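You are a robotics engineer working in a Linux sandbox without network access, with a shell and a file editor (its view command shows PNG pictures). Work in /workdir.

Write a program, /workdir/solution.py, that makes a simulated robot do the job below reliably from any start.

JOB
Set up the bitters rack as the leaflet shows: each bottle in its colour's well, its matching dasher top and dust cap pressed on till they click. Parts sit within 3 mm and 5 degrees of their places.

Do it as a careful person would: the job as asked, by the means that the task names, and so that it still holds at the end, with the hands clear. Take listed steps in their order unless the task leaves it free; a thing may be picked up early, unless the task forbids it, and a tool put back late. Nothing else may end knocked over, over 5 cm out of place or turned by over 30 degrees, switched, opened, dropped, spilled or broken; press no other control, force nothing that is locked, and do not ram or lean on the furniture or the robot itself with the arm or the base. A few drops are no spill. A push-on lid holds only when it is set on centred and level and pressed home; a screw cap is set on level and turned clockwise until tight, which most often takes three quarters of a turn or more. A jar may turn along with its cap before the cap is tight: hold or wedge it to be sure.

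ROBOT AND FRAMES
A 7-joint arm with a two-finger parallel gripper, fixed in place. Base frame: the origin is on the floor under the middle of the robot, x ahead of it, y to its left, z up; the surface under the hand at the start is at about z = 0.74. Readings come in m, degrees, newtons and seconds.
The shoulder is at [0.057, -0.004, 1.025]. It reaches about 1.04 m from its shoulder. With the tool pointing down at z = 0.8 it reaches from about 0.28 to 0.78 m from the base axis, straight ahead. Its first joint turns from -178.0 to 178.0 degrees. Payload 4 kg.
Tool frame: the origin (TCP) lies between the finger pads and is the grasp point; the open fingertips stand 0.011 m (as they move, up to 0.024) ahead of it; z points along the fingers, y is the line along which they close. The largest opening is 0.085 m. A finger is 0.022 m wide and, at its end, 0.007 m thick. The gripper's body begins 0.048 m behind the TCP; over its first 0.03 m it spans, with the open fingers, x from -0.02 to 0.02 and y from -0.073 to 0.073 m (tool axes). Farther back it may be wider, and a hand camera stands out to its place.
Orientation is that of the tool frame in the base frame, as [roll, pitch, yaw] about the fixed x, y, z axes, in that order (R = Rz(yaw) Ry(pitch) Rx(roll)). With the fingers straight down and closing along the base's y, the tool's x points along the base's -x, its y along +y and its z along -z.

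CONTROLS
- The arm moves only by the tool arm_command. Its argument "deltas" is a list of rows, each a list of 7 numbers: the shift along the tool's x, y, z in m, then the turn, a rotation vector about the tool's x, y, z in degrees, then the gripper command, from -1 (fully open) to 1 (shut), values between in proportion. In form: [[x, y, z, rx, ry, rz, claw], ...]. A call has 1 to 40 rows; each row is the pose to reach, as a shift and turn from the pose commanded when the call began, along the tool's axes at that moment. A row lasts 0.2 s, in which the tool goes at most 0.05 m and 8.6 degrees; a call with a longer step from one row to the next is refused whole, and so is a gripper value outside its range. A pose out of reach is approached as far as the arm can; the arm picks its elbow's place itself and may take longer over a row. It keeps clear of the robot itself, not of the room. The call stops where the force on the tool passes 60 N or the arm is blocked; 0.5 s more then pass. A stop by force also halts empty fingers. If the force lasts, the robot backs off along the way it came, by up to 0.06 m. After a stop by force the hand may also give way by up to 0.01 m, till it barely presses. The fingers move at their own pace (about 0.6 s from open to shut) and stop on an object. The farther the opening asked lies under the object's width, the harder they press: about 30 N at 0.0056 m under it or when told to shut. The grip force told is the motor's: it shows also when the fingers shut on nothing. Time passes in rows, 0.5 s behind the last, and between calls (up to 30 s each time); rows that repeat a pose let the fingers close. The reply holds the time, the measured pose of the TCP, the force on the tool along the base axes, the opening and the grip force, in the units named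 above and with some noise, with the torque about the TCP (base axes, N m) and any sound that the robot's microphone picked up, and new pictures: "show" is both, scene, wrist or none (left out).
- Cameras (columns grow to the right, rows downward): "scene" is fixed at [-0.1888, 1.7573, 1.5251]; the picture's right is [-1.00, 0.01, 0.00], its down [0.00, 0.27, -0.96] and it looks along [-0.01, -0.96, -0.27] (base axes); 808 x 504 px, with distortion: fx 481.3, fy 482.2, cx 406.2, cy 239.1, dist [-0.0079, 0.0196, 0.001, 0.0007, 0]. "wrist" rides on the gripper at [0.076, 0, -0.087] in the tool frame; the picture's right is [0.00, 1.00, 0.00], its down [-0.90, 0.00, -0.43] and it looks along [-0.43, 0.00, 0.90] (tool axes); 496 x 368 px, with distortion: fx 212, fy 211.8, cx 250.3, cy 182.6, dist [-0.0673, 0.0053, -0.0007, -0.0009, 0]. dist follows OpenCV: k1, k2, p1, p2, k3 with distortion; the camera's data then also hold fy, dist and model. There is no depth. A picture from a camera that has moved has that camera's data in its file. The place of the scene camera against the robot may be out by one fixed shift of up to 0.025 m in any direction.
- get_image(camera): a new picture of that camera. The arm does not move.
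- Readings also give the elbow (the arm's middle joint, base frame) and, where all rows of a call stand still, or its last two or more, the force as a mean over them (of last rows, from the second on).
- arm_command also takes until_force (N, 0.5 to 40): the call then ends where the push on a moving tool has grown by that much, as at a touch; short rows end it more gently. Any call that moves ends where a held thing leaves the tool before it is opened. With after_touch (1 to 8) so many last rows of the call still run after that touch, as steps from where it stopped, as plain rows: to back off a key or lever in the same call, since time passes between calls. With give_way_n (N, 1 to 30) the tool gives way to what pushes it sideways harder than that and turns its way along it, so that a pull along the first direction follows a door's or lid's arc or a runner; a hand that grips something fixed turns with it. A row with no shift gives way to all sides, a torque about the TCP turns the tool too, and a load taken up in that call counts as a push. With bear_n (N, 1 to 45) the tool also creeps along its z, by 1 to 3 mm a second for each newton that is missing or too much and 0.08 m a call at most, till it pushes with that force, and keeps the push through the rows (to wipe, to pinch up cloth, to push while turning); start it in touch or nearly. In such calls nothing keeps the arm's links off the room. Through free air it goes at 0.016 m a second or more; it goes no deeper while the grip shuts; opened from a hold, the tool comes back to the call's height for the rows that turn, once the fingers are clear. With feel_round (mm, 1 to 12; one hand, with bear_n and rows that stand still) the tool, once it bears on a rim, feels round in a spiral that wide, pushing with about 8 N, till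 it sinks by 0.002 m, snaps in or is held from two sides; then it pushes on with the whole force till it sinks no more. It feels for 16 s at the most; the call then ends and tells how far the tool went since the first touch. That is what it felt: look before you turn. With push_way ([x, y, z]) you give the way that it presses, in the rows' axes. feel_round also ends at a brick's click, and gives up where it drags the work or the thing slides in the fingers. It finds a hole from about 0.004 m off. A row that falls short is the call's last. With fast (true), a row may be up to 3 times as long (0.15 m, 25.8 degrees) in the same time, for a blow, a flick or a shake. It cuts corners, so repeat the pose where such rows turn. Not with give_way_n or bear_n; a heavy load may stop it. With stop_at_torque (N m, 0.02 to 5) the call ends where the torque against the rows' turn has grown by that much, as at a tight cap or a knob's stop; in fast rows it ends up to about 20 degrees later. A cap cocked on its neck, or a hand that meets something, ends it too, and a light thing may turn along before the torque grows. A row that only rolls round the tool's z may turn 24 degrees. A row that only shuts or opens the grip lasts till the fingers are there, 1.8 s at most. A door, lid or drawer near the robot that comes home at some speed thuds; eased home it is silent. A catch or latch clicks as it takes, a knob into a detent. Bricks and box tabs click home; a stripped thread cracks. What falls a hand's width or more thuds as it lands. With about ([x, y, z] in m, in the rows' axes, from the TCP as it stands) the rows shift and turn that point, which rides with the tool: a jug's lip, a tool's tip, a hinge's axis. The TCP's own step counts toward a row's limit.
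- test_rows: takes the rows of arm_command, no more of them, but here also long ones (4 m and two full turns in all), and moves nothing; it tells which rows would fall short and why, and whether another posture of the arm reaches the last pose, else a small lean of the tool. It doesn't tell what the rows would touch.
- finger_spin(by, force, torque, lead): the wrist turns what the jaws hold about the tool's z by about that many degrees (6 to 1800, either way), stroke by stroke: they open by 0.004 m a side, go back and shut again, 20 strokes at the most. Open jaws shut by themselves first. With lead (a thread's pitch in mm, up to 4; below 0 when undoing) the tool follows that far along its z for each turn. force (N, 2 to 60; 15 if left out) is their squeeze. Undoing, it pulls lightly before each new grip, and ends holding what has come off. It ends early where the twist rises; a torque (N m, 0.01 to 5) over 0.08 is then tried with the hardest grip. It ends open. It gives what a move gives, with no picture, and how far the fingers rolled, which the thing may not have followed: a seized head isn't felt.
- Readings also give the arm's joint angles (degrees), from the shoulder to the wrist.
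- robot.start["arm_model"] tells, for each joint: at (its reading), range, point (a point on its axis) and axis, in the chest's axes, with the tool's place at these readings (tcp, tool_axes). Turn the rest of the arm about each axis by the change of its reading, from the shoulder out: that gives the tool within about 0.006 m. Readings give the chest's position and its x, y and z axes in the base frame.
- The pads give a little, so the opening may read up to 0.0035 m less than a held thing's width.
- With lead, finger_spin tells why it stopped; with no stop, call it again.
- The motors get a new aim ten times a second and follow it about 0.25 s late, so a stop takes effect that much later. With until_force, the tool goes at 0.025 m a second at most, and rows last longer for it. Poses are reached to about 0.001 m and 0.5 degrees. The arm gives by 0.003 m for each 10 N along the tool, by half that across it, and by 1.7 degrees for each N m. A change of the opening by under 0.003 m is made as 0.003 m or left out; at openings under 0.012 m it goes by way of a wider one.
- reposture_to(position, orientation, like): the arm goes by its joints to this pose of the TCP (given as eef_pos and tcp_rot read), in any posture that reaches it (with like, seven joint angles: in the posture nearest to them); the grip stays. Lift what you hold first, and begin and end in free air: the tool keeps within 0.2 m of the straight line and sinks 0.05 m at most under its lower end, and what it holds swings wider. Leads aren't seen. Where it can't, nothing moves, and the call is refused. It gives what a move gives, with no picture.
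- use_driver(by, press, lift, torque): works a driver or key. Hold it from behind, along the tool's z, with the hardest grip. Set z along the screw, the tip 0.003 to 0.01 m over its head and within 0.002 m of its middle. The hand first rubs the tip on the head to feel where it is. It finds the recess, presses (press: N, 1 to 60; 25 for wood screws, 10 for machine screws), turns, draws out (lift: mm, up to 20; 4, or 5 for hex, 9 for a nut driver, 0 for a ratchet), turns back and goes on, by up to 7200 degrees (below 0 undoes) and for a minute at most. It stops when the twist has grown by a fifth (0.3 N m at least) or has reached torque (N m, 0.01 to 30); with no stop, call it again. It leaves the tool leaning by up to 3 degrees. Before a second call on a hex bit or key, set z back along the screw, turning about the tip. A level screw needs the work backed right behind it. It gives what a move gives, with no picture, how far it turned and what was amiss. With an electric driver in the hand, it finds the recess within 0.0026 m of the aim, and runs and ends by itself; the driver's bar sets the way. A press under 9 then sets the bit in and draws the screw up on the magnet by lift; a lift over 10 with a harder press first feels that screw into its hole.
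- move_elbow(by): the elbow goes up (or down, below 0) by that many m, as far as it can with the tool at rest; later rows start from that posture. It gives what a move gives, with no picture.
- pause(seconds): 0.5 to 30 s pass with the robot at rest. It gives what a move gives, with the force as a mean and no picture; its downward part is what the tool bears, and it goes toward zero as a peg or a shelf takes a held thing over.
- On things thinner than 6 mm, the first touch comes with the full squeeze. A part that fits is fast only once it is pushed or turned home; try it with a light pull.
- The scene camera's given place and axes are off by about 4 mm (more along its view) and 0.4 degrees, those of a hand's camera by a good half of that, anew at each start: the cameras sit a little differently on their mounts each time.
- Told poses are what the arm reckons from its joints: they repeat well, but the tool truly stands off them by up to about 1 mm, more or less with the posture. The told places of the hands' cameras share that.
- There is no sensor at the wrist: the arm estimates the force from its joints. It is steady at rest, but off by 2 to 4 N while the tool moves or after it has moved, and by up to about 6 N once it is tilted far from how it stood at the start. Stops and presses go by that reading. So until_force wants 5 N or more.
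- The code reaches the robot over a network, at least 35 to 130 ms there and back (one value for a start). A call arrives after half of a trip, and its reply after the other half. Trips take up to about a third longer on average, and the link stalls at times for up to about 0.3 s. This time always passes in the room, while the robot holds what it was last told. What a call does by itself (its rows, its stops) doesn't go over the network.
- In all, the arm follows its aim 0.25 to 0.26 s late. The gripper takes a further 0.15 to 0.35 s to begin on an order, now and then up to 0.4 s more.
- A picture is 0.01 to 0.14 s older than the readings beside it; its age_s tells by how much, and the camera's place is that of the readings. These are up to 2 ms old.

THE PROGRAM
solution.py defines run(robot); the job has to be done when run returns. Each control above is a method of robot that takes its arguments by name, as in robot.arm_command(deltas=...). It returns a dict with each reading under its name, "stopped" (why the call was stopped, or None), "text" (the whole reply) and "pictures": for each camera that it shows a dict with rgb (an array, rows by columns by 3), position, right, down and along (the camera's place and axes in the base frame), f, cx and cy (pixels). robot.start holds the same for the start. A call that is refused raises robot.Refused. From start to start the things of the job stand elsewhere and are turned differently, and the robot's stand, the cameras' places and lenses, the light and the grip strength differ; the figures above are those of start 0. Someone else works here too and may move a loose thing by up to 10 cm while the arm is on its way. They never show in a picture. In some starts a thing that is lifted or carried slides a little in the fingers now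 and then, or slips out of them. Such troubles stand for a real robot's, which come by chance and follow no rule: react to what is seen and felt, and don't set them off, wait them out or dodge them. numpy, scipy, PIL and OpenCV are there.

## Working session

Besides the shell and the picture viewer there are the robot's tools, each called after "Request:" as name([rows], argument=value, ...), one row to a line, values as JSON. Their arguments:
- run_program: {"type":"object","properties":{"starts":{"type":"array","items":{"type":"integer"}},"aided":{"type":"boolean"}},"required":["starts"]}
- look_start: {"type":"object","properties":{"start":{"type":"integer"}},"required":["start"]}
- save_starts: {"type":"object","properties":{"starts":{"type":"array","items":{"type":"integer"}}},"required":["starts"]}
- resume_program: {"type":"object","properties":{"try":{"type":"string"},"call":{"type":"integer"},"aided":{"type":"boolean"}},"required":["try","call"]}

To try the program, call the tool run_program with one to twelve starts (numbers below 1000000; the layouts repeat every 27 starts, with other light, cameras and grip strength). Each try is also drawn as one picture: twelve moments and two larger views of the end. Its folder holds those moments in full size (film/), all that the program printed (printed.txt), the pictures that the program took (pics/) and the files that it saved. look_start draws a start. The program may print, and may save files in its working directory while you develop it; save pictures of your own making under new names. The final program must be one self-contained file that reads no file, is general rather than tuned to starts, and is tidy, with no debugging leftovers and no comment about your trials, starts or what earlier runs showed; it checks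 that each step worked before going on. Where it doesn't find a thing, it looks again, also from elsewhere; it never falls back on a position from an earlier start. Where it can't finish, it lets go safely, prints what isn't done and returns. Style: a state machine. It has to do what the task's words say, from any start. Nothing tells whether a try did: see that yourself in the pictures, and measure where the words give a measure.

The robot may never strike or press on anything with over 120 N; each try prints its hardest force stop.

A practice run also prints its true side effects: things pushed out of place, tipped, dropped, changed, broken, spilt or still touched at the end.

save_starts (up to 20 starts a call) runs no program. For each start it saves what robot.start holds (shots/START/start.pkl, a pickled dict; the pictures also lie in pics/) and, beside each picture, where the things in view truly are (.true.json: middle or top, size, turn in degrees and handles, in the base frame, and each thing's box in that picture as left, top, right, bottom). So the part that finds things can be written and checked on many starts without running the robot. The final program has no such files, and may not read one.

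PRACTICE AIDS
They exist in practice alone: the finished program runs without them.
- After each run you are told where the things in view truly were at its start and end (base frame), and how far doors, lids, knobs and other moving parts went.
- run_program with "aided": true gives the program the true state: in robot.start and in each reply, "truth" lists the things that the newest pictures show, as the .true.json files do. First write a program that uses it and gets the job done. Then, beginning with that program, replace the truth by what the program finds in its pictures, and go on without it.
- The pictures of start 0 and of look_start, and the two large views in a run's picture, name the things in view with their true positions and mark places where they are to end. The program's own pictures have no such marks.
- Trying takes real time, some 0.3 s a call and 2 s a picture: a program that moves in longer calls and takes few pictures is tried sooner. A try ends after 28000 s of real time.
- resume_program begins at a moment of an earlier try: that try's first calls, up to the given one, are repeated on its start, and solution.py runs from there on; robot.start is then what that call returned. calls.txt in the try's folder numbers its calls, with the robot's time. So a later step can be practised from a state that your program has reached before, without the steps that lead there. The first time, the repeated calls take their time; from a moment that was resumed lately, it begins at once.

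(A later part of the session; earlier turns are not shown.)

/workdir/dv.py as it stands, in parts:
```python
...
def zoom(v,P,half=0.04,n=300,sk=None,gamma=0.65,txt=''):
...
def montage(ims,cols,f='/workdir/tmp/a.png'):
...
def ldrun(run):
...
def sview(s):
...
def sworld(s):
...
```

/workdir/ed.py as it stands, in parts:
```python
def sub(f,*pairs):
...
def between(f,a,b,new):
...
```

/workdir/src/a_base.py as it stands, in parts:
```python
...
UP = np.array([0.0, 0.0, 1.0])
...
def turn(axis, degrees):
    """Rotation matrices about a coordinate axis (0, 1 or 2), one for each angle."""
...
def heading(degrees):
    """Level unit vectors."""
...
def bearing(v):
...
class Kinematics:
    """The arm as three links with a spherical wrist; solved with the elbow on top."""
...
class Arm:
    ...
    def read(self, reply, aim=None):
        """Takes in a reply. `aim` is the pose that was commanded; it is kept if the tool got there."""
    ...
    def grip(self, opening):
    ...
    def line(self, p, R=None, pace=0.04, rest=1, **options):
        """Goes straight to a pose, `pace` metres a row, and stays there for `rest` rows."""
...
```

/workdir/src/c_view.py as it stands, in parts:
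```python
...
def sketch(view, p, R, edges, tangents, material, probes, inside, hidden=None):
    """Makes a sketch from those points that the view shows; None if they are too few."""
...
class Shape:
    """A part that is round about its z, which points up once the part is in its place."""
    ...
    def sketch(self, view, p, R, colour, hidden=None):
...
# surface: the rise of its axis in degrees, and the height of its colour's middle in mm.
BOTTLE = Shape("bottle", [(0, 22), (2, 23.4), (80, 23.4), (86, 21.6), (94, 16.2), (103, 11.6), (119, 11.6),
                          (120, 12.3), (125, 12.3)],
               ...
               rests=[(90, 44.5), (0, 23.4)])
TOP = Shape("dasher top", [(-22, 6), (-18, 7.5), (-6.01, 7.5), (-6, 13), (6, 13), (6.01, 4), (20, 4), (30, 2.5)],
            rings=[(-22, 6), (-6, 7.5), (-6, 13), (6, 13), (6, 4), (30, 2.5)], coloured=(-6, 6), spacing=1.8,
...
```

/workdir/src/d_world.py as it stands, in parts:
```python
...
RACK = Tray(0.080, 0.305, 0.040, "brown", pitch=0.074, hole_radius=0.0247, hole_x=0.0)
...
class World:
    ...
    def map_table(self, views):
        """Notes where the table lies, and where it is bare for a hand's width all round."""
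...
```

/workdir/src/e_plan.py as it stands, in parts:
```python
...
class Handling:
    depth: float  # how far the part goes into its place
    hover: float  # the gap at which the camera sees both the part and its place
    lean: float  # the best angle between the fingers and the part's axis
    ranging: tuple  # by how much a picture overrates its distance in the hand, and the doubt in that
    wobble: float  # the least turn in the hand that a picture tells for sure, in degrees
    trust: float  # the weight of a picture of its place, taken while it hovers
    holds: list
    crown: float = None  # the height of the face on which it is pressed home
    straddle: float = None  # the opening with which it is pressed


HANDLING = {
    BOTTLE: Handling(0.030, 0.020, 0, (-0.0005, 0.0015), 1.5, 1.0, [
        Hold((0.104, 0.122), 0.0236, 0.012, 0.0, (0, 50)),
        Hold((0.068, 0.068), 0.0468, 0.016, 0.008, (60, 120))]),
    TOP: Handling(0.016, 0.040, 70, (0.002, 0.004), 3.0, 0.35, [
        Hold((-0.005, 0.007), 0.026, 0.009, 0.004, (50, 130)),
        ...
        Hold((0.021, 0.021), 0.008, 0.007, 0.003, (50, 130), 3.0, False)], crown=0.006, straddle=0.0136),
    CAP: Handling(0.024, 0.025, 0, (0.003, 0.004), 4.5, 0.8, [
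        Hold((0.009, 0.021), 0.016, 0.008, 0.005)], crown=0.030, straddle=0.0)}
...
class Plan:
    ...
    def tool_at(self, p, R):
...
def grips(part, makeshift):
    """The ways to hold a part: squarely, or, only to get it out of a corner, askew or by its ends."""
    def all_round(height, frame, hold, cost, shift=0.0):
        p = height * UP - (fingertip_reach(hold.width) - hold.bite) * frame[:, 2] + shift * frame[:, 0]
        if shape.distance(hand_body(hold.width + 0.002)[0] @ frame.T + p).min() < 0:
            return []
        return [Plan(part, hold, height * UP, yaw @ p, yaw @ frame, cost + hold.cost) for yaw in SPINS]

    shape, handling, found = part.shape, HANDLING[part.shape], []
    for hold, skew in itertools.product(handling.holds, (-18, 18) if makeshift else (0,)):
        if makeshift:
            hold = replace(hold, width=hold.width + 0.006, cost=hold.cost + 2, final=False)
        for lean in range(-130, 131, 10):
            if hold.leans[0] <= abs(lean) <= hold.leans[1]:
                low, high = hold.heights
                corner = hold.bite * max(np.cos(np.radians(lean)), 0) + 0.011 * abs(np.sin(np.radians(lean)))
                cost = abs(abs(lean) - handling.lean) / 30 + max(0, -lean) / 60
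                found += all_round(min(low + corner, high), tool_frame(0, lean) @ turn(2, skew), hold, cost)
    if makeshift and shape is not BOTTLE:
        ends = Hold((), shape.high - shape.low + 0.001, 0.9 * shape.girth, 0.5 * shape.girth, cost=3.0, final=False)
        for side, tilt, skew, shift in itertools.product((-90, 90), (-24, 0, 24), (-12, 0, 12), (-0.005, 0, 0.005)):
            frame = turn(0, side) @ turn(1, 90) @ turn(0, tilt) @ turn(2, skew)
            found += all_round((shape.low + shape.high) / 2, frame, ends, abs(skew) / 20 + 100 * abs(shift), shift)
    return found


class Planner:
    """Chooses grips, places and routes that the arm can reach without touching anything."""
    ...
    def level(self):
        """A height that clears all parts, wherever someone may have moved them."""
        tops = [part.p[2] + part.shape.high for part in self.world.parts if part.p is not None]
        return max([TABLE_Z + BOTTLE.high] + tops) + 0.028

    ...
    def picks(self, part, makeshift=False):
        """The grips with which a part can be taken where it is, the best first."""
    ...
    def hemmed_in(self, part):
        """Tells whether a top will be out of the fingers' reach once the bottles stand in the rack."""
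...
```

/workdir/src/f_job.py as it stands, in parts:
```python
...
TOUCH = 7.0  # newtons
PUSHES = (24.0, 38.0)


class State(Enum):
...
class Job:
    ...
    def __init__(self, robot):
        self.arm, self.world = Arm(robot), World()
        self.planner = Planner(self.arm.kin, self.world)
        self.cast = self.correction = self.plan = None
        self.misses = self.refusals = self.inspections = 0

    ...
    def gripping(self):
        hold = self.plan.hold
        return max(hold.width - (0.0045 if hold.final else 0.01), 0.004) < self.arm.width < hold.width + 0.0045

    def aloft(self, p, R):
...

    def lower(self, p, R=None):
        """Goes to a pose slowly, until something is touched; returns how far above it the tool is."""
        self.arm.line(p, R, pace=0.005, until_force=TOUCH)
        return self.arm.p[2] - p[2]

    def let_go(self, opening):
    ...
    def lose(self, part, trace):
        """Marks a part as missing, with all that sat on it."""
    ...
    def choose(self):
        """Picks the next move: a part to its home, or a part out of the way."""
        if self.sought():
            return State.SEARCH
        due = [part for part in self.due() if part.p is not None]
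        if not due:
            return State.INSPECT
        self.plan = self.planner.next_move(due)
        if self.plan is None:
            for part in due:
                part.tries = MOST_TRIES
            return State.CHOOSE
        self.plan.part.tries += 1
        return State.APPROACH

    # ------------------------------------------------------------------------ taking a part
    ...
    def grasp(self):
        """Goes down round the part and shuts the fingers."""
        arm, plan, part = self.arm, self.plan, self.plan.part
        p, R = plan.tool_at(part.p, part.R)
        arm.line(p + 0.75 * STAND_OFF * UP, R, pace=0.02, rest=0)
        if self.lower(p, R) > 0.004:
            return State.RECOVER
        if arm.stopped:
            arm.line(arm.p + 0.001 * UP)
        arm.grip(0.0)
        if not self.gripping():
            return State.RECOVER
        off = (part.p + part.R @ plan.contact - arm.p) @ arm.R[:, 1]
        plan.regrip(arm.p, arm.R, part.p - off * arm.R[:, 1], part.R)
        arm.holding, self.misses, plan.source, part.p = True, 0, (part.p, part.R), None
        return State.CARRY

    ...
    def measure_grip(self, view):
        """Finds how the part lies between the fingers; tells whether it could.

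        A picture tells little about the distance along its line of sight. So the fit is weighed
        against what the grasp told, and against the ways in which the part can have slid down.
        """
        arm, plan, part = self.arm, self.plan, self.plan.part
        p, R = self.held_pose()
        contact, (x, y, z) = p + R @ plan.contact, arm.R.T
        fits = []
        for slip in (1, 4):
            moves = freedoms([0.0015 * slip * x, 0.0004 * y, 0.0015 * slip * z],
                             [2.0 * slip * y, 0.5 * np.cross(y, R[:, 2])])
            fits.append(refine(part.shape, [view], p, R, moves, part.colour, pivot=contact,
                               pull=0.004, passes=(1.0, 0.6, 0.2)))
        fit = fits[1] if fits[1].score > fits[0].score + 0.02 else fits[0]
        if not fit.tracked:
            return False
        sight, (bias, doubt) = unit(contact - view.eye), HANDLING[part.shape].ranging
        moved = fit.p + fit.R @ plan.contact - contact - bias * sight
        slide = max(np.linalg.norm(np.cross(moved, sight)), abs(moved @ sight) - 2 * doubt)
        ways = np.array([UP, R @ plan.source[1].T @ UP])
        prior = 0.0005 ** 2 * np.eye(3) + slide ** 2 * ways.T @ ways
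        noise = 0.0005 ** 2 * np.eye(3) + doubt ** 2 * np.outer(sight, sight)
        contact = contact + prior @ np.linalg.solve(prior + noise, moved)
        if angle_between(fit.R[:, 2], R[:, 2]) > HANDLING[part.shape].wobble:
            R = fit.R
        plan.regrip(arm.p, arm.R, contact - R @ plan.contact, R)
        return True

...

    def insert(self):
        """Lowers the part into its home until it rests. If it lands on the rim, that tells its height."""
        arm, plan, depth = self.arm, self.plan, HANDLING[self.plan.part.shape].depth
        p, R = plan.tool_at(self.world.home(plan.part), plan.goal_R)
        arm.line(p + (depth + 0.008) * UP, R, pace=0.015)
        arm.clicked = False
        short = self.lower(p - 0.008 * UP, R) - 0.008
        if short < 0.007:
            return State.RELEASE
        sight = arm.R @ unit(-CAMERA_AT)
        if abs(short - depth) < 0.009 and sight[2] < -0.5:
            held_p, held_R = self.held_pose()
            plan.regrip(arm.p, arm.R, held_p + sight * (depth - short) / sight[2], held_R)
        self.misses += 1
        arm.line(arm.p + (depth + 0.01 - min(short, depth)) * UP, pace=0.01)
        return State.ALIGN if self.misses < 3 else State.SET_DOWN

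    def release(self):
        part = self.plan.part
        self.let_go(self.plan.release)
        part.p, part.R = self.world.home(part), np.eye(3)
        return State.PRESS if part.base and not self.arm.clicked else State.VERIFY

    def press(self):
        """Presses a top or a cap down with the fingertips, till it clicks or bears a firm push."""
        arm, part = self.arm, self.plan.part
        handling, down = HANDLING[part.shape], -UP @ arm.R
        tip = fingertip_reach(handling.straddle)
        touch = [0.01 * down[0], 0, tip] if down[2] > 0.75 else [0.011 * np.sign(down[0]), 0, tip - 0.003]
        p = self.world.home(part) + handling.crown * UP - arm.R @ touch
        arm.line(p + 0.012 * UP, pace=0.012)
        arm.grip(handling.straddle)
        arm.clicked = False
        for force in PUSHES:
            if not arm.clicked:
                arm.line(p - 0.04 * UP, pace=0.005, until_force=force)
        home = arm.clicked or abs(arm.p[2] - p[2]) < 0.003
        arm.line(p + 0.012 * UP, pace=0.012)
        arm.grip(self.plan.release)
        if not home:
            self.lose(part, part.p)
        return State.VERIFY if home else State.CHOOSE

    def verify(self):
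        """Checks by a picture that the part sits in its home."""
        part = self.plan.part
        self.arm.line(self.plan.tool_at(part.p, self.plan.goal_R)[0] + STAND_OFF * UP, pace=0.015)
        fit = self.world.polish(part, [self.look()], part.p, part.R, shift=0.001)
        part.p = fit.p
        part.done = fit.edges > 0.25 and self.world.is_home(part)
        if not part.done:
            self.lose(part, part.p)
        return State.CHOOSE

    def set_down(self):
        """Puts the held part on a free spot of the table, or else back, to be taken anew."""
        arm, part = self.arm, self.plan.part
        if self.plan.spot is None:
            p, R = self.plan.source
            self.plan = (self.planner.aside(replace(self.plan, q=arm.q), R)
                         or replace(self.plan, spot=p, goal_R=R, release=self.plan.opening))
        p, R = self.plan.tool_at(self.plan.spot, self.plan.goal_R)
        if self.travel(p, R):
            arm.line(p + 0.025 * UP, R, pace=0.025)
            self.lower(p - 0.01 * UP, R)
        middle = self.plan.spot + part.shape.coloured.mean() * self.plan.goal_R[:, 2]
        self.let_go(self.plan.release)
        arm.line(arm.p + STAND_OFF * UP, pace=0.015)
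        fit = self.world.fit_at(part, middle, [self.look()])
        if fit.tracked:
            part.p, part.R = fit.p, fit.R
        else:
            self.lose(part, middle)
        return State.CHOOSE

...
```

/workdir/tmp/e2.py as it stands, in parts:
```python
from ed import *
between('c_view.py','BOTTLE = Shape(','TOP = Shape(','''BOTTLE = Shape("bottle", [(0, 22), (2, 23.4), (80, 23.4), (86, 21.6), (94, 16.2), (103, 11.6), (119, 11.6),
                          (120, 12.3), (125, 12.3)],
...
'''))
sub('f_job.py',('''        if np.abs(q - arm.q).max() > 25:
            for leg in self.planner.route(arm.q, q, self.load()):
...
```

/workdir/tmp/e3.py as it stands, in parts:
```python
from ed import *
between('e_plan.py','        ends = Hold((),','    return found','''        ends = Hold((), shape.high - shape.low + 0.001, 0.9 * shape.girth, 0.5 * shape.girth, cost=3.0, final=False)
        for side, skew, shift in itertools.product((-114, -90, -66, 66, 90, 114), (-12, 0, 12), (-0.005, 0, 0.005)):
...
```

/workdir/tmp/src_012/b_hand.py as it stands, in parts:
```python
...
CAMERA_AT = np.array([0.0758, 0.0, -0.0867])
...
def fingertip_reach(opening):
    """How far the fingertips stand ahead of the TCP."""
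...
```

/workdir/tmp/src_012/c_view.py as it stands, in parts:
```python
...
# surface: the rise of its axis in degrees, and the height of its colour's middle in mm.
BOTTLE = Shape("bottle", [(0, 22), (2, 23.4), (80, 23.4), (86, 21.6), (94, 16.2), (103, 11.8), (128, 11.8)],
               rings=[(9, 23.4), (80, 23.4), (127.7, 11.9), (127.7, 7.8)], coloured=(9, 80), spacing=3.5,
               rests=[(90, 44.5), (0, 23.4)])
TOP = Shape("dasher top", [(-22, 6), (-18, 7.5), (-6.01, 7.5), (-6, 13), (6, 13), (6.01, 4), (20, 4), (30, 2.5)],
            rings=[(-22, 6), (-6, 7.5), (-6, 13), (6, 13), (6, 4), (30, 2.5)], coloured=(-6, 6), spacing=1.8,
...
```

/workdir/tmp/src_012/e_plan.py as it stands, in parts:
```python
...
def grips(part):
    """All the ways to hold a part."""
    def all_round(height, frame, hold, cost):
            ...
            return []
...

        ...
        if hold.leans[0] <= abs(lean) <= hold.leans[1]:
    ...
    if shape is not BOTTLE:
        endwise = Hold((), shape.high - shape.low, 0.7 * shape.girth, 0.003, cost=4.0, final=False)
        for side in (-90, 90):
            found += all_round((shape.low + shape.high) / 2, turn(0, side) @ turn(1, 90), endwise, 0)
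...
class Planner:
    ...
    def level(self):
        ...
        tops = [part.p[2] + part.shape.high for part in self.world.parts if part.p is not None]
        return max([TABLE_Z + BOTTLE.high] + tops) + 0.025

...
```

View /workdir/tmp/a.png

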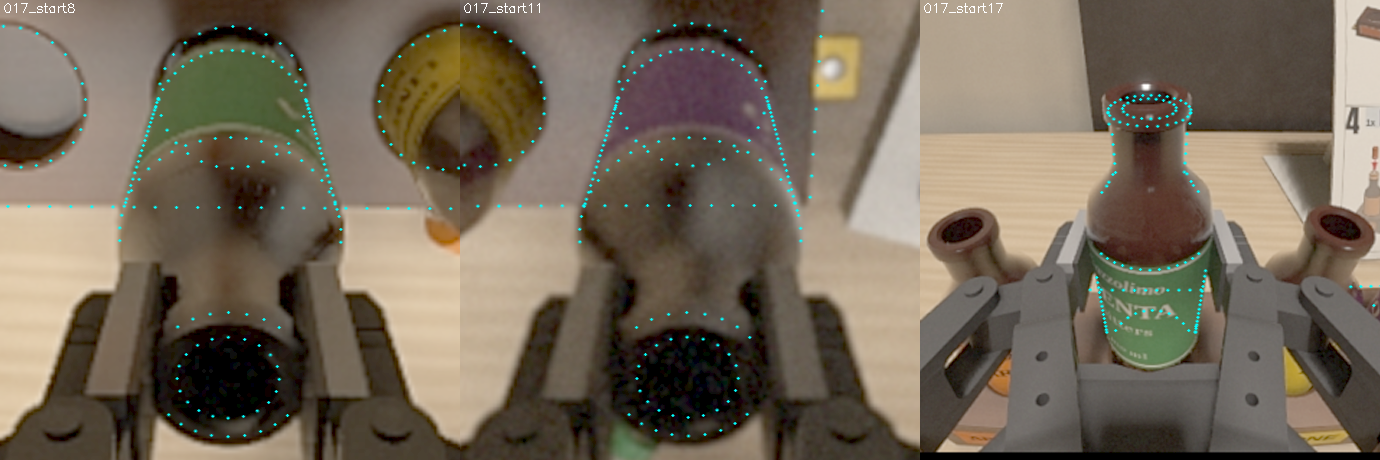

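```bash
cd /workdir && cat > tmp/e4.py <<'EOF'
from ed import *
between('c_view.py','BOTTLE = Shape(','TOP = Shape(','''BOTTLE = Shape("bottle", [(0, 22), (2, 23.4), (80, 23.4), (86, 21.6), (94, 16.2), (103, 11.8), (128, 11.8)],
               rings=[(9, 23.4), (80, 23.4), (127.7, 11.9), (127.7, 7.8)], coloured=(9, 80), spacing=3.5,
               rests=[(90, 44.5), (0, 23.4)])
''')
sub('e_plan.py',('BOTTLE.high] + tops) + 0.028','BOTTLE.high] + tops) + 0.025'),
('''cost=3.0, final=False)
        for side''','''cost=4.0, final=False)
        for side'''),
('''            found += all_round((shape.low + shape.high) / 2, frame, ends, abs(skew) / 20 + 100 * abs(shift), shift)
''','''            cost = abs(tilt) / 12 + abs(skew) / 20 + 100 * abs(shift)
            found += all_round((shape.low + shape.high) / 2, frame, ends, cost, shift)
'''),
('''    lean: float  # the best''','''    force: float  # the push with which it is put in
    lean: float  # the best'''),('0.030, 0.020, 0, (','0.030, 0.020, 16.0, 0, ('),('0.016, 0.040, 70, (','0.016, 0.040, 7.0, 70, ('),('0.024, 0.025, 0, (','0.024, 0.025, 7.0, 0, ('),
('(-0.0005, 0.0015), 1.5, 1.0','(-0.0007, 0.0015), 2.0, 1.0'),('3.0, 0.35','3.0, 0.3'))
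sub('f_job.py',('''        return max(hold.width - (0.0045 if hold.final else 0.01), 0.004) < self.arm.width < hold.width + 0.0045
''','''        return (hold.width - 0.0045 if hold.final else 0.004) < self.arm.width < hold.width + 0.0045
'''),('fits[0].score + 0.02','fits[0].score + 0.04'),
('''    def lower(self, p, R=None):''','''    def lower(self, p, R=None, force=TOUCH):'''),('pace=0.005, until_force=TOUCH)','pace=0.005, until_force=force)'),
('self.misses = self.refusals = self.inspections = 0','self.refusals = self.inspections = 0'),
('arm.holding, self.misses, plan.source, part.p = True, 0, (part.p, part.R), None','arm.holding, plan.source, part.p = True, (part.p, part.R), None'),
('arm.line(p + 0.025 * UP, R, pace=0.025)\n            self.lower','arm.line(p + 0.035 * UP, R, pace=0.025)\n            self.lower'),
('PUSHES = (24.0, 38.0)\n','PUSHES = (24.0, 38.0)\nPROBES = np.vstack([np.zeros(3), 0.002 * heading([0, 180, 60, 240, 120, 300])])  # round a home, if the rim is met\n'))
between('f_job.py','    def insert','    def verify','''    def insert(self):
        """Lowers the part into its home until it rests; where it lands on the rim, tries close by."""
        arm, plan, handling = self.arm, self.plan, HANDLING[self.plan.part.shape]
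        home, ahead = self.world.home(plan.part), turn(2, bearing(arm.R @ -CAMERA_AT))
        arm.clicked = False
        for probe in PROBES:
            p, R = plan.tool_at(home + ahead @ probe, plan.goal_R)
            arm.line(p + (handling.depth + 0.008) * UP, R, pace=0.015)
            short = self.lower(p - 0.008 * UP, R, handling.force) - 0.008
            if short < 0.4 * handling.depth:
                return State.RELEASE
            arm.line(arm.p + max(handling.depth + 0.008 - short, 0.004) * UP, pace=0.01, rest=0)
        return State.SET_DOWN

    def release(self):
        part = self.plan.part
        self.let_go(self.plan.release)
        part.p, part.R = self.world.home(part), np.eye(3)
        return State.PRESS if part.base else State.VERIFY

    def press(self):
        """Presses a top or a cap down with the fingertips, till it clicks or bears a firm push."""
        arm, part = self.arm, self.plan.part
        handling, down = HANDLING[part.shape], -UP @ arm.R
        tip = fingertip_reach(handling.straddle)
        touch = [0.01 * down[0], 0, tip] if down[2] > 0.75 else [0.011 * np.sign(down[0]), 0, tip - 0.003]
        p = self.world.home(part) + handling.crown * UP - arm.R @ touch
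        arm.line(p + 0.012 * UP, pace=0.012)
        arm.grip(handling.straddle)
        for force in PUSHES:
            short = self.lower(p - 0.04 * UP, force=force) - 0.04
            if arm.clicked:
                break
        arm.line(p + 0.012 * UP, pace=0.012)
        arm.grip(self.plan.release)
        if arm.clicked or abs(short) < 0.003:
            return State.VERIFY
        self.lose(part, part.p)
        return State.CHOOSE

''')
sub('f_job.py',('''        self.plan.part.tries += 1
''','''        self.plan.part.tries += 1
        self.arm.clicked = False
'''),('''        arm.clicked = False
        for probe''','''        for probe'''))
EOF
python3 -c "exec(open('tmp/e4.py').read())" && sh mk.sh && cat > t29.py <<'EOF'
from dv import *
SH,start=ldrun('017_start8'); kin=Kinematics(start)
for k in (11,14,len(SH)-1):
    s=SH[k]; W=sworld(s); P=Planner(kin,W); W.map_table([sview(x) for x in SH[:11]]); pt=W.parts[10]; print(k,pt.p,pt.axis,W.fixtures[RACK].p)
    for mk in (False,True): print([(round(p.hold.width,3),round(p.cost,1),round(p.opening,3)) for p in P.picks(pt,mk)[:5]])
    print(P.hemmed_in(pt))
s=SH[13]; v=sview(s); W=sworld(SH[14]); pt=W.parts[10]; montage([zoom(v,pt.middle,0.06,400,[(pt.shape.sketch(v,pt.p,pt.R,pt.colour),pt.p,pt.R)])],1)
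EOF
python3 t29.py | sed 's/np.float64//g'
```

```text
11 [ 0.5675 -0.0024  0.7543] [0.3408 0.8476 0.4067] [0.6298 0.0608 0.78  ]
[(0.015, (6.4), (0.02)), (0.015, (7.6), (0.02))]
[((0.053), (8.1), (0.077)), ((0.053), (8.2), (0.077)), ((0.053), (8.4), (0.077)), ((0.053), (8.5), (0.077)), ((0.053), (8.6), (0.067))]
True
14 [0.5723 0.0057 0.7543] [0.5143 0.755  0.4067] [0.6298 0.0608 0.78  ]
[]
[]
True
61 [0.5723 0.0057 0.7543] [0.5143 0.755  0.4067] [0.6304 0.0605 0.78  ]
[]
[]
True
```

Request:
run_program(starts=[8,17,18,19,20,21,22,23,24,25,26], aided=true)

```text
start 8: the program ran to its end; ended at 630 s after 297 calls; force stops 0; side effects: none; picture: runs/018_start8/film.png
truly, at the start (base frame, m): bitters bottle middle [0.78, 0.13, 0.804], turned 57.0 degrees; bitters bottle middle [0.499, 0.455, 0.804], turned -167.0 degrees; bitters bottle middle [0.532, 0.153, 0.804], turned -2.0 degrees; bitters bottle middle [0.708, 0.286, 0.804], turned 171.0 degrees; dasher top middle [0.569, 0.0, 0.755], turned -86.0 degrees; dust cap middle [0.479, -0.202, 0.777], turned -103.0 degrees; dasher top middle [0.41, 0.022, 0.753], turned -33.0 degrees; dust cap middle [0.469, -0.249, 0.777], turned -103.0 degrees; dasher top middle [0.621, -0.124, 0.753], turned -140.0 degrees; dust cap middle [0.458, -0.295, 0.777], turned -103.0 degrees; dasher top middle [0.634, -0.344, 0.753], turned 55.0 degrees; dust cap middle [0.49, -0.155, 0.777], turned -103.0 degrees; drying block middle [0.503, -0.232, 0.756], turned -103.0 degrees
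truly, at the end (base frame, m): bitters bottle middle [0.629, 0.171, 0.814], turned 42.0 degrees; bitters bottle middle [0.631, 0.096, 0.814], turned 132.0 degrees; bitters bottle middle [0.631, 0.023, 0.814], turned -2.0 degrees; bitters bottle middle [0.63, -0.051, 0.814], turned 157.0 degrees; dasher top middle [0.578, 0.002, 0.755], turned -40.0 degrees; dust cap middle [0.479, -0.202, 0.777], turned -103.0 degrees; dasher top middle [0.631, 0.096, 0.888], turned 164.0 degrees; dust cap middle [0.631, 0.096, 0.905], turned -103.0 degrees; dasher top middle [0.631, 0.023, 0.888], turned 151.0 degrees; dust cap middle [0.631, 0.023, 0.905], turned -103.0 degrees; dasher top middle [0.63, -0.051, 0.888], turned -151.0 degrees; dust cap middle [0.63, -0.051, 0.906], turned -103.0 degrees; drying block middle [0.503, -0.232, 0.756], turned -103.0 degrees; leaflet middle [0.804, -0.256, 0.873], turned -91.0 degrees
Not done: orange dasher top, orange dust cap
cpu 231 aside orange dasher top; GRASP>RECOVER@34; lose orange dasher top in RECOVER; CHOOSE>SEARCH@35; aside orange dasher top; APPROACH>CHOOSE@41; refused@155; aside orange dasher top; GRASP>RECOVER@211; lose orange dasher top in RECOVER; CHOOSE>SEARCH@213; CHOOSE>CHOOSE@216

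start 17: the program ran to its end; ended at 693 s after 355 calls; force stops 0; side effects: none; picture: runs/018_start17/film.png
truly, at the start (base frame, m): bitters bottle middle [0.591, 0.021, 0.804], turned -50.0 degrees; bitters bottle middle [0.591, 0.493, 0.804], turned -135.0 degrees; bitters bottle middle [0.588, 0.405, 0.804], turned -47.0 degrees; bitters bottle middle [0.586, 0.234, 0.804], turned -16.0 degrees; dasher top middle [0.471, 0.061, 0.756], turned -67.0 degrees; dust cap middle [0.652, -0.244, 0.777], turned -87.0 degrees; dust cap middle [0.655, -0.292, 0.777], turned -87.0 degrees; dasher top middle [0.539, -0.182, 0.753], turned 123.0 degrees; dust cap middle [0.658, -0.339, 0.777], turned -87.0 degrees; dasher top middle [0.49, -0.288, 0.753], turned -97.0 degrees; dust cap middle [0.65, -0.196, 0.777], turned -87.0 degrees; drying block middle [0.684, -0.266, 0.756], turned -87.0 degrees; leaflet middle [0.876, -0.269, 0.873], turned -89.0 degrees
truly, at the end (base frame, m): bitters bottle middle [0.681, 0.171, 0.814], turned -50.0 degrees; bitters bottle middle [0.68, 0.097, 0.814], turned 165.0 degrees; bitters bottle middle [0.681, 0.023, 0.814], turned -46.0 degrees; bitters bottle middle [0.681, -0.051, 0.814], turned -16.0 degrees; dasher top middle [0.681, 0.171, 0.888], turned 176.0 degrees; dust cap middle [0.681, 0.171, 0.906], turned -87.0 degrees; dasher top middle [0.68, 0.097, 0.888], turned -143.0 degrees; dust cap middle [0.68, 0.097, 0.906], turned -72.0 degrees; dasher top middle [0.681, 0.023, 0.888], turned 166.0 degrees; dust cap middle [0.681, 0.023, 0.905], turned -77.0 degrees; dasher top middle [0.681, -0.051, 0.888], turned -149.0 degrees; dust cap middle [0.681, -0.051, 0.905], turned -103.0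 degrees
The rack is set up.
cpu 200 aside green dasher top; refused@167; thud@221; CARRY>RECOVER@221; lose green dasher top in RECOVER; CHOOSE>SEARCH@223

start 18: the program ran to its end; ended at 604 s after 316 calls; force stops 0; side effects: none; picture: runs/018_start18/film.png
truly, at the start (base frame, m): bitters bottle middle [0.447, 0.156, 0.804], turned 161.0 degrees; bitters bottle middle [0.711, 0.356, 0.804], turned 2.0 degrees; bitters bottle middle [0.418, -0.047, 0.804], turned -56.0 degrees; bitters bottle middle [0.636, 0.205, 0.804], turned 78.0 degrees; dasher top middle [0.5, -0.171, 0.756], turned 13.0 degrees; dust cap middle [0.54, -0.326, 0.777], turned -90.0 degrees; dasher top middle [0.673, -0.25, 0.753], turned 87.0 degrees; dust cap middle [0.54, -0.374, 0.777], turned -90.0 degrees; dasher top middle [0.667, -0.375, 0.753], turned -110.0 degrees; dust cap middle [0.54, -0.422, 0.777], turned -90.0 degrees; dasher top middle [0.665, -0.486, 0.753], turned 13.0 degrees; dust cap middle [0.54, -0.278, 0.777], turned -90.0 degrees; drying block middle [0.57, -0.35, 0.756], turned -90.0 degrees
truly, at the end (base frame, m): bitters bottle middle [0.63, 0.071, 0.814], turned 161.0 degrees; bitters bottle middle [0.63, -0.003, 0.814], turned -57.0 degrees; bitters bottle middle [0.63, -0.077, 0.814], turned -56.0 degrees; bitters bottle middle [0.63, -0.151, 0.814], turned 78.0 degrees; dasher top middle [0.63, 0.071, 0.888], turned -59.0 degrees; dust cap middle [0.63, 0.071, 0.905], turned -92.0 degrees; dasher top middle [0.63, -0.003, 0.888], turned -151.0 degrees; dust cap middle [0.63, -0.003, 0.905], turned -90.0 degrees; dasher top middle [0.63, -0.077, 0.888], turned -164.0 degrees; dust cap middle [0.63, -0.076, 0.906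], turned -75.0 degrees; dasher top middle [0.63, -0.151, 0.888], turned -164.0 degrees; dust cap middle [0.63, -0.151, 0.905], turned -99.0 degrees; drying block middle [0.57, -0.35, 0.756], turned -90.0 degrees
The rack is set up.
cpu 195

start 19: the program ran to its end; ended at 708 s after 354 calls; force stops 0; side effects: none; picture: runs/018_start19/film.png
truly, at the start (base frame, m): bitters bottle middle [0.675, 0.438, 0.804], turned 101.0 degrees; bitters bottle middle [0.399, 0.058, 0.804], turned -156.0 degrees; bitters bottle middle [0.569, 0.45, 0.804], turned -65.0 degrees; bitters bottle middle [0.767, 0.19, 0.804], turned -109.0 degrees; dust cap middle [0.424, -0.089, 0.777], turned -110.0 degrees; dasher top middle [0.692, 0.145, 0.753], turned -128.0 degrees; dust cap middle [0.408, -0.134, 0.777], turned -110.0 degrees; dasher top middle [0.716, -0.252, 0.753], turned 40.0 degrees; dust cap middle [0.391, -0.179, 0.777], turned -110.0 degrees; dasher top middle [0.505, -0.18, 0.753], turned 23.0 degrees; dust cap middle [0.441, -0.044, 0.777], turned -110.0 degrees; drying block middle [0.444, -0.122, 0.756], turned -110.0 degrees; leaflet middle [0.869, -0.225, 0.873], turned -91.0 degrees
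truly, at the end (base frame, m): bitters bottle middle [0.63, 0.172, 0.814], turned 71.0 degrees; bitters bottle middle [0.631, 0.098, 0.814], turned -156.0 degrees; bitters bottle middle [0.63, 0.024, 0.814], turned -65.0 degrees; bitters bottle middle [0.63, -0.052, 0.814], turned -94.0 degrees; dasher top middle [0.63, 0.172, 0.888], turned 153.0 degrees; dust cap middle [0.63, 0.171, 0.906], turned -110.0 degrees; dasher top middle [0.631, 0.098, 0.888], turned 165.0 degrees; dust cap middle [0.631, 0.098, 0.906], turned -110.0 degrees; dasher top middle [0.63, 0.024, 0.888], turned 151.0 degrees; dust cap middle [0.63, 0.024, 0.905], turned -108.0 degrees; dasher top middle [0.63, -0.052, 0.888], turned 44.0 degrees; dust cap middle [0.63, -0.052, 0.905], turned -125.0 degrees; drying block middle [0.444, -0.121, 0.756], turned -110.0 degrees
The rack is set up.
cpu 225 aside green dasher top; refused@136; aside purple dasher top

start 20: the program ran to its end; ended at 634 s after 331 calls; force stops 0; side effects: none; picture: runs/018_start20/film.png
truly, at the start (base frame, m): bitters bottle middle [0.584, 0.285, 0.804], turned 131.0 degrees; bitters bottle middle [0.566, 0.015, 0.804], turned 8.0 degrees; bitters bottle middle [0.507, 0.177, 0.804], turned 95.0 degrees; bitters bottle middle [0.329, 0.204, 0.804], turned -10.0 degrees; dasher top middle [0.411, -0.109, 0.756], turned 34.0 degrees; dust cap middle [0.534, -0.303, 0.777], turned -94.0 degrees; dasher top middle [0.702, 0.004, 0.753], turned -39.0 degrees; dust cap middle [0.531, -0.351, 0.777], turned -94.0 degrees; dasher top middle [0.496, -0.131, 0.753], turned 146.0 degrees; dust cap middle [0.527, -0.399, 0.777], turned -94.0 degrees; dasher top middle [0.703, -0.254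, 0.753], turned 38.0 degrees; dust cap middle [0.538, -0.255, 0.777], turned -94.0 degrees
truly, at the end (base frame, m): bitters bottle middle [0.631, 0.072, 0.814], turned 134.0 degrees; bitters bottle middle [0.63, -0.003, 0.814], turned 9.0 degrees; bitters bottle middle [0.63, -0.077, 0.814], turned 50.0 degrees; bitters bottle middle [0.63, -0.152, 0.814], turned -10.0 degrees; dasher top middle [0.631, 0.072, 0.888], turned 109.0 degrees; dust cap middle [0.631, 0.072, 0.905], turned -80.0 degrees; dasher top middle [0.63, -0.003, 0.888], turned 171.0 degrees; dust cap middle [0.63, -0.003, 0.905], turned -80.0 degrees; dasher top middle [0.63, -0.077, 0.888], turned -179.0 degrees; dust cap middle [0.631, -0.077, 0.906], turned -94.0 degrees; dasher top middle [0.63, -0.152, 0.888], turned -166.0 degrees; dust cap middle [0.63, -0.152, 0.905], turned -94.0 degrees; drying block middle [0.562, -0.329, 0.756], turned -94.0 degrees
The rack is set up.
cpu 209 aside green dasher top; refused@181; refused@183; refused@183

start 21: the program ran to its end; ended at 631 s after 334 calls; force stops 0; side effects: none; picture: runs/018_start21/film.png
truly, at the start (base frame, m): bitters bottle middle [0.511, 0.111, 0.804], turned -41.0 degrees; bitters bottle middle [0.701, 0.468, 0.804], turned -90.0 degrees; bitters bottle middle [0.796, 0.135, 0.804], turned -10.0 degrees; bitters bottle middle [0.85, 0.234, 0.804], turned 88.0 degrees; dasher top middle [0.497, -0.085, 0.756], turned -73.0 degrees; dasher top middle [0.694, -0.064, 0.753], turned -116.0 degrees; dasher top middle [0.355, -0.183, 0.753], turned 50.0 degrees; dust cap middle [0.533, -0.204, 0.777], turned -99.0 degrees
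truly, at the end (base frame, m): bitters bottle middle [0.63, 0.122, 0.814], turned -42.0 degrees; bitters bottle middle [0.63, 0.046, 0.814], turned -90.0 degrees; bitters bottle middle [0.63, -0.026, 0.814], turned 20.0 degrees; bitters bottle middle [0.63, -0.102, 0.814], turned 88.0 degrees; dasher top middle [0.63, 0.122, 0.888], turned 147.0 degrees; dust cap middle [0.63, 0.122, 0.905], turned -99.0 degrees; dasher top middle [0.63, 0.046, 0.888], turned 162.0 degrees; dust cap middle [0.63, 0.046, 0.905], turned -106.0 degrees; dasher top middle [0.63, -0.026, 0.888], turned 151.0 degrees; dust cap middle [0.63, -0.026, 0.906], turned -85.0 degrees; dasher top middle [0.63, -0.102, 0.888], turned -151.0 degrees; dust cap middle [0.63, -0.102, 0.905], turned -109.0 degrees; drying block middle [0.551, -0.28, 0.756], turned -99.0 degrees
The rack is set up.
cpu 193 aside green dasher top

start 22: the program ran to its end; ended at 723 s after 379 calls; force stops 0; side effects: none; picture: runs/018_start22/film.png
truly, at the start (base frame, m): bitters bottle middle [0.508, -0.015, 0.804], turned 1.0 degrees; bitters bottle middle [0.886, 0.05, 0.804], turned -110.0 degrees; bitters bottle middle [0.59, 0.18, 0.804], turned -93.0 degrees; bitters bottle middle [0.389, 0.116, 0.804], turned 157.0 degrees; dasher top middle [0.573, -0.218, 0.756], turned -160.0 degrees; dust cap middle [0.62, -0.403, 0.777], turned -72.0 degrees; dasher top middle [0.421, -0.273, 0.753], turned -136.0 degrees; dasher top middle [0.516, -0.315, 0.753], turned 125.0 degrees; dust cap middle [0.605, -0.358, 0.777], turned -72.0 degrees
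truly, at the end (base frame, m): bitters bottle middle [0.68, 0.021, 0.814], turned 0.0 degrees; bitters bottle middle [0.68, -0.053, 0.814], turned -94.0 degrees; bitters bottle middle [0.68, -0.127, 0.814], turned -93.0 degrees; bitters bottle middle [0.68, -0.201, 0.814], turned 167.0 degrees; dasher top middle [0.68, 0.021, 0.888], turned 124.0 degrees; dust cap middle [0.68, 0.021, 0.905], turned -73.0 degrees; dasher top middle [0.68, -0.053, 0.888], turned -159.0 degrees; dust cap middle [0.68, -0.053, 0.905], turned -16.0 degrees; dasher top middle [0.68, -0.127, 0.888], turned -164.0 degrees; dust cap middle [0.68, -0.127, 0.905], turned -75.0 degrees; dasher top middle [0.68, -0.201, 0.888], turned -164.0 degrees; dust cap middle [0.68, -0.201, 0.905], turned -73.0 degrees
The rack is set up.
cpu 216 CARRY>RECOVER@74; lose purple bottle in RECOVER; CHOOSE>SEARCH@76; ALIGN>CARRY@310; ALIGN>CARRY@314; lose yellow dasher top in ALIGN; ALIGN>SET_DOWN@321; CHOOSE>SEARCH@328; APPROACH>PRESS@338

start 23: the program ran to its end; ended at 597 s after 312 calls; force stops 0; side effects: none; picture: runs/018_start23/film.png
truly, at the start (base frame, m): bitters bottle middle [0.475, 0.334, 0.804], turned 125.0 degrees; bitters bottle middle [0.547, -0.032, 0.804], turned -107.0 degrees; bitters bottle middle [0.779, -0.036, 0.804], turned 175.0 degrees; bitters bottle middle [0.436, 0.168, 0.804], turned -98.0 degrees; dasher top middle [0.572, -0.187, 0.756], turned -49.0 degrees; dasher top middle [0.712, -0.291, 0.753], turned 43.0 degrees; dasher top middle [0.443, -0.113, 0.753], turned 120.0 degrees; dasher top middle [0.663, -0.23, 0.753], turned -2.0 degrees
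truly, at the end (base frame, m): bitters bottle middle [0.68, 0.07, 0.814], turned 65.0 degrees; bitters bottle middle [0.68, -0.004, 0.814], turned -108.0 degrees; bitters bottle middle [0.68, -0.077, 0.814], turned -172.0 degrees; bitters bottle middle [0.681, -0.151, 0.814], turned -97.0 degrees; dasher top middle [0.68, 0.07, 0.888], turned -89.0 degrees; dust cap middle [0.68, 0.07, 0.905], turned -107.0 degrees; dasher top middle [0.68, -0.004, 0.888], turned -165.0 degrees; dust cap middle [0.68, -0.004, 0.905], turned -91.0 degrees; dasher top middle [0.68, -0.077, 0.888], turned -165.0 degrees; dust cap middle [0.68, -0.077, 0.905], turned -107.0 degrees; dasher top middle [0.681, -0.151, 0.888], turned -133.0 degrees; dust cap middle [0.681, -0.151, 0.905], turned -112.0 degrees; drying block middle [0.547, -0.351, 0.756], turned -107.0 degrees
The rack is set up.
cpu 197

start 24: the program ran to its end; ended at 591 s after 316 calls; force stops 0; side effects: none; picture: runs/018_start24/film.png
truly, at the start (base frame, m): bitters bottle middle [0.667, 0.227, 0.804], turned 50.0 degrees; bitters bottle middle [0.731, -0.013, 0.804], turned -143.0 degrees; bitters bottle middle [0.431, 0.344, 0.804], turned 86.0 degrees; bitters bottle middle [0.517, 0.072, 0.804], turned 58.0 degrees; dasher top middle [0.513, -0.135, 0.756], turned 117.0 degrees; dust cap middle [0.505, -0.313, 0.777], turned -95.0 degrees; dasher top middle [0.459, -0.014, 0.753], turned -123.0 degrees; dust cap middle [0.501, -0.361, 0.777], turned -95.0 degrees; dasher top middle [0.646, -0.431, 0.753], turned 80.0 degrees; dasher top middle [0.64, -0.229, 0.753], turned -26.0 degrees; dust cap middle [0.509, -0.265, 0.777], turned -95.0 degrees
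truly, at the end (base frame, m): bitters bottle middle [0.631, 0.121, 0.814], turned 49.0 degrees; bitters bottle middle [0.63, 0.047, 0.814], turned -142.0 degrees; bitters bottle middle [0.63, -0.027, 0.814], turned 86.0 degrees; bitters bottle middle [0.631, -0.101, 0.814], turned 58.0 degrees; dasher top middle [0.631, 0.121, 0.888], turned 123.0 degrees; dust cap middle [0.631, 0.121, 0.905], turned -81.0 degrees; dasher top middle [0.63, 0.047, 0.888], turned -149.0 degrees; dust cap middle [0.63, 0.047, 0.905], turned -94.0 degrees; dasher top middle [0.63, -0.027, 0.888], turned 178.0 degrees; dust cap middle [0.63, -0.026, 0.906], turned -79.0 degrees; dasher top middle [0.631, -0.101, 0.888], turned -122.0 degrees; dust cap middle [0.631, -0.101, 0.905], turned -98.0 degrees; drying block middle [0.532, -0.339, 0.756], turned -95.0 degrees
The rack is set up.
cpu 202 refused@142; refused@142

start 25: the program ran to its end; ended at 812 s after 407 calls; force stops 0; side effects: none; picture: runs/018_start25/film.png
truly, at the start (base frame, m): bitters bottle middle [0.661, 0.269, 0.804], turned 171.0 degrees; bitters bottle middle [0.439, 0.099, 0.804], turned -120.0 degrees; bitters bottle middle [0.733, 0.449, 0.804], turned -171.0 degrees; bitters bottle middle [0.584, 0.069, 0.804], turned -86.0 degrees; dasher top middle [0.778, -0.091, 0.755], turned -149.0 degrees; dust cap middle [0.584, -0.317, 0.777], turned -89.0 degrees; dasher top middle [0.554, -0.175, 0.753], turned 151.0 degrees; dust cap middle [0.585, -0.365, 0.777], turned -89.0 degrees; dasher top middle [0.704, -0.452, 0.753], turned 83.0 degrees; dust cap middle [0.585, -0.413, 0.777], turned -89.0 degrees; dasher top middle [0.707, -0.217, 0.753], turned 52.0 degrees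; dust cap middle [0.584, -0.269, 0.777], turned -89.0 degrees; drying block middle [0.615, -0.34, 0.756], turned -89.0 degrees
truly, at the end (base frame, m): bitters bottle middle [0.68, 0.072, 0.814], turned 141.0 degrees; bitters bottle middle [0.68, -0.003, 0.814], turned -120.0 degrees; bitters bottle middle [0.681, -0.077, 0.814], turned 159.0 degrees; bitters bottle middle [0.68, -0.151, 0.814], turned -85.0 degrees; dasher top middle [0.68, 0.072, 0.888], turned 133.0 degrees; dust cap middle [0.68, 0.072, 0.905], turned -75.0 degrees; dasher top middle [0.68, -0.003, 0.888], turned -166.0 degrees; dust cap middle [0.681, -0.003, 0.906], turned -90.0 degrees; dasher top middle [0.681, -0.077, 0.888], turned -180.0 degrees; dust cap middle [0.681, -0.077, 0.905], turned -89.0 degrees; dasher top middle [0.68, -0.151, 0.888], turned -174.0 degrees; dust cap middle [0.68, -0.151, 0.905], turned -89.0 degrees
The rack is set up.
cpu 245 aside purple dasher top; lose purple bottle in ALIGN; ALIGN>SET_DOWN@219; CHOOSE>SEARCH@228; APPROACH>CHOOSE@269; APPROACH>CHOOSE@271; APPROACH>VERIFY@276

start 26: the program ran to its end; ended at 665 s after 333 calls; force stops 0; side effects: none; picture: runs/018_start26/film.png
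truly, at the start (base frame, m): bitters bottle middle [0.448, 0.024, 0.804], turned -77.0 degrees; bitters bottle middle [0.426, 0.228, 0.804], turned 36.0 degrees; bitters bottle middle [0.506, 0.225, 0.804], turned 104.0 degrees; bitters bottle middle [0.708, 0.111, 0.804], turned 101.0 degrees; dasher top middle [0.746, -0.13, 0.756], turned 51.0 degrees; dasher top middle [0.453, -0.12, 0.753], turned 178.0 degrees; dasher top middle [0.65, -0.336, 0.753], turned -136.0 degrees; dust cap middle [0.492, -0.264, 0.777], turned -88.0 degrees
truly, at the end (base frame, m): bitters bottle middle [0.68, 0.021, 0.814], turned -77.0 degrees; bitters bottle middle [0.68, -0.053, 0.814], turned 36.0 degrees; bitters bottle middle [0.681, -0.127, 0.814], turned 104.0 degrees; bitters bottle middle [0.68, -0.202, 0.814], turned 101.0 degrees; dasher top middle [0.68, 0.021, 0.888], turned 111.0 degrees; dust cap middle [0.68, 0.021, 0.905], turned -90.0 degrees; dasher top middle [0.68, -0.053, 0.888], turned -162.0 degrees; dust cap middle [0.68, -0.053, 0.905], turned -102.0 degrees; dasher top middle [0.681, -0.127, 0.888], turned -166.0 degrees; dust cap middle [0.681, -0.127, 0.905], turned -93.0 degrees; dasher top middle [0.68, -0.202, 0.888], turned -134.0 degrees; dust cap middle [0.68, -0.202, 0.905], turned -86.0 degrees; drying block middle [0.525, -0.335, 0.756], turned -88.0 degrees
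The rack is set up.
cpu 206 aside orange dasher top; refused@212
```

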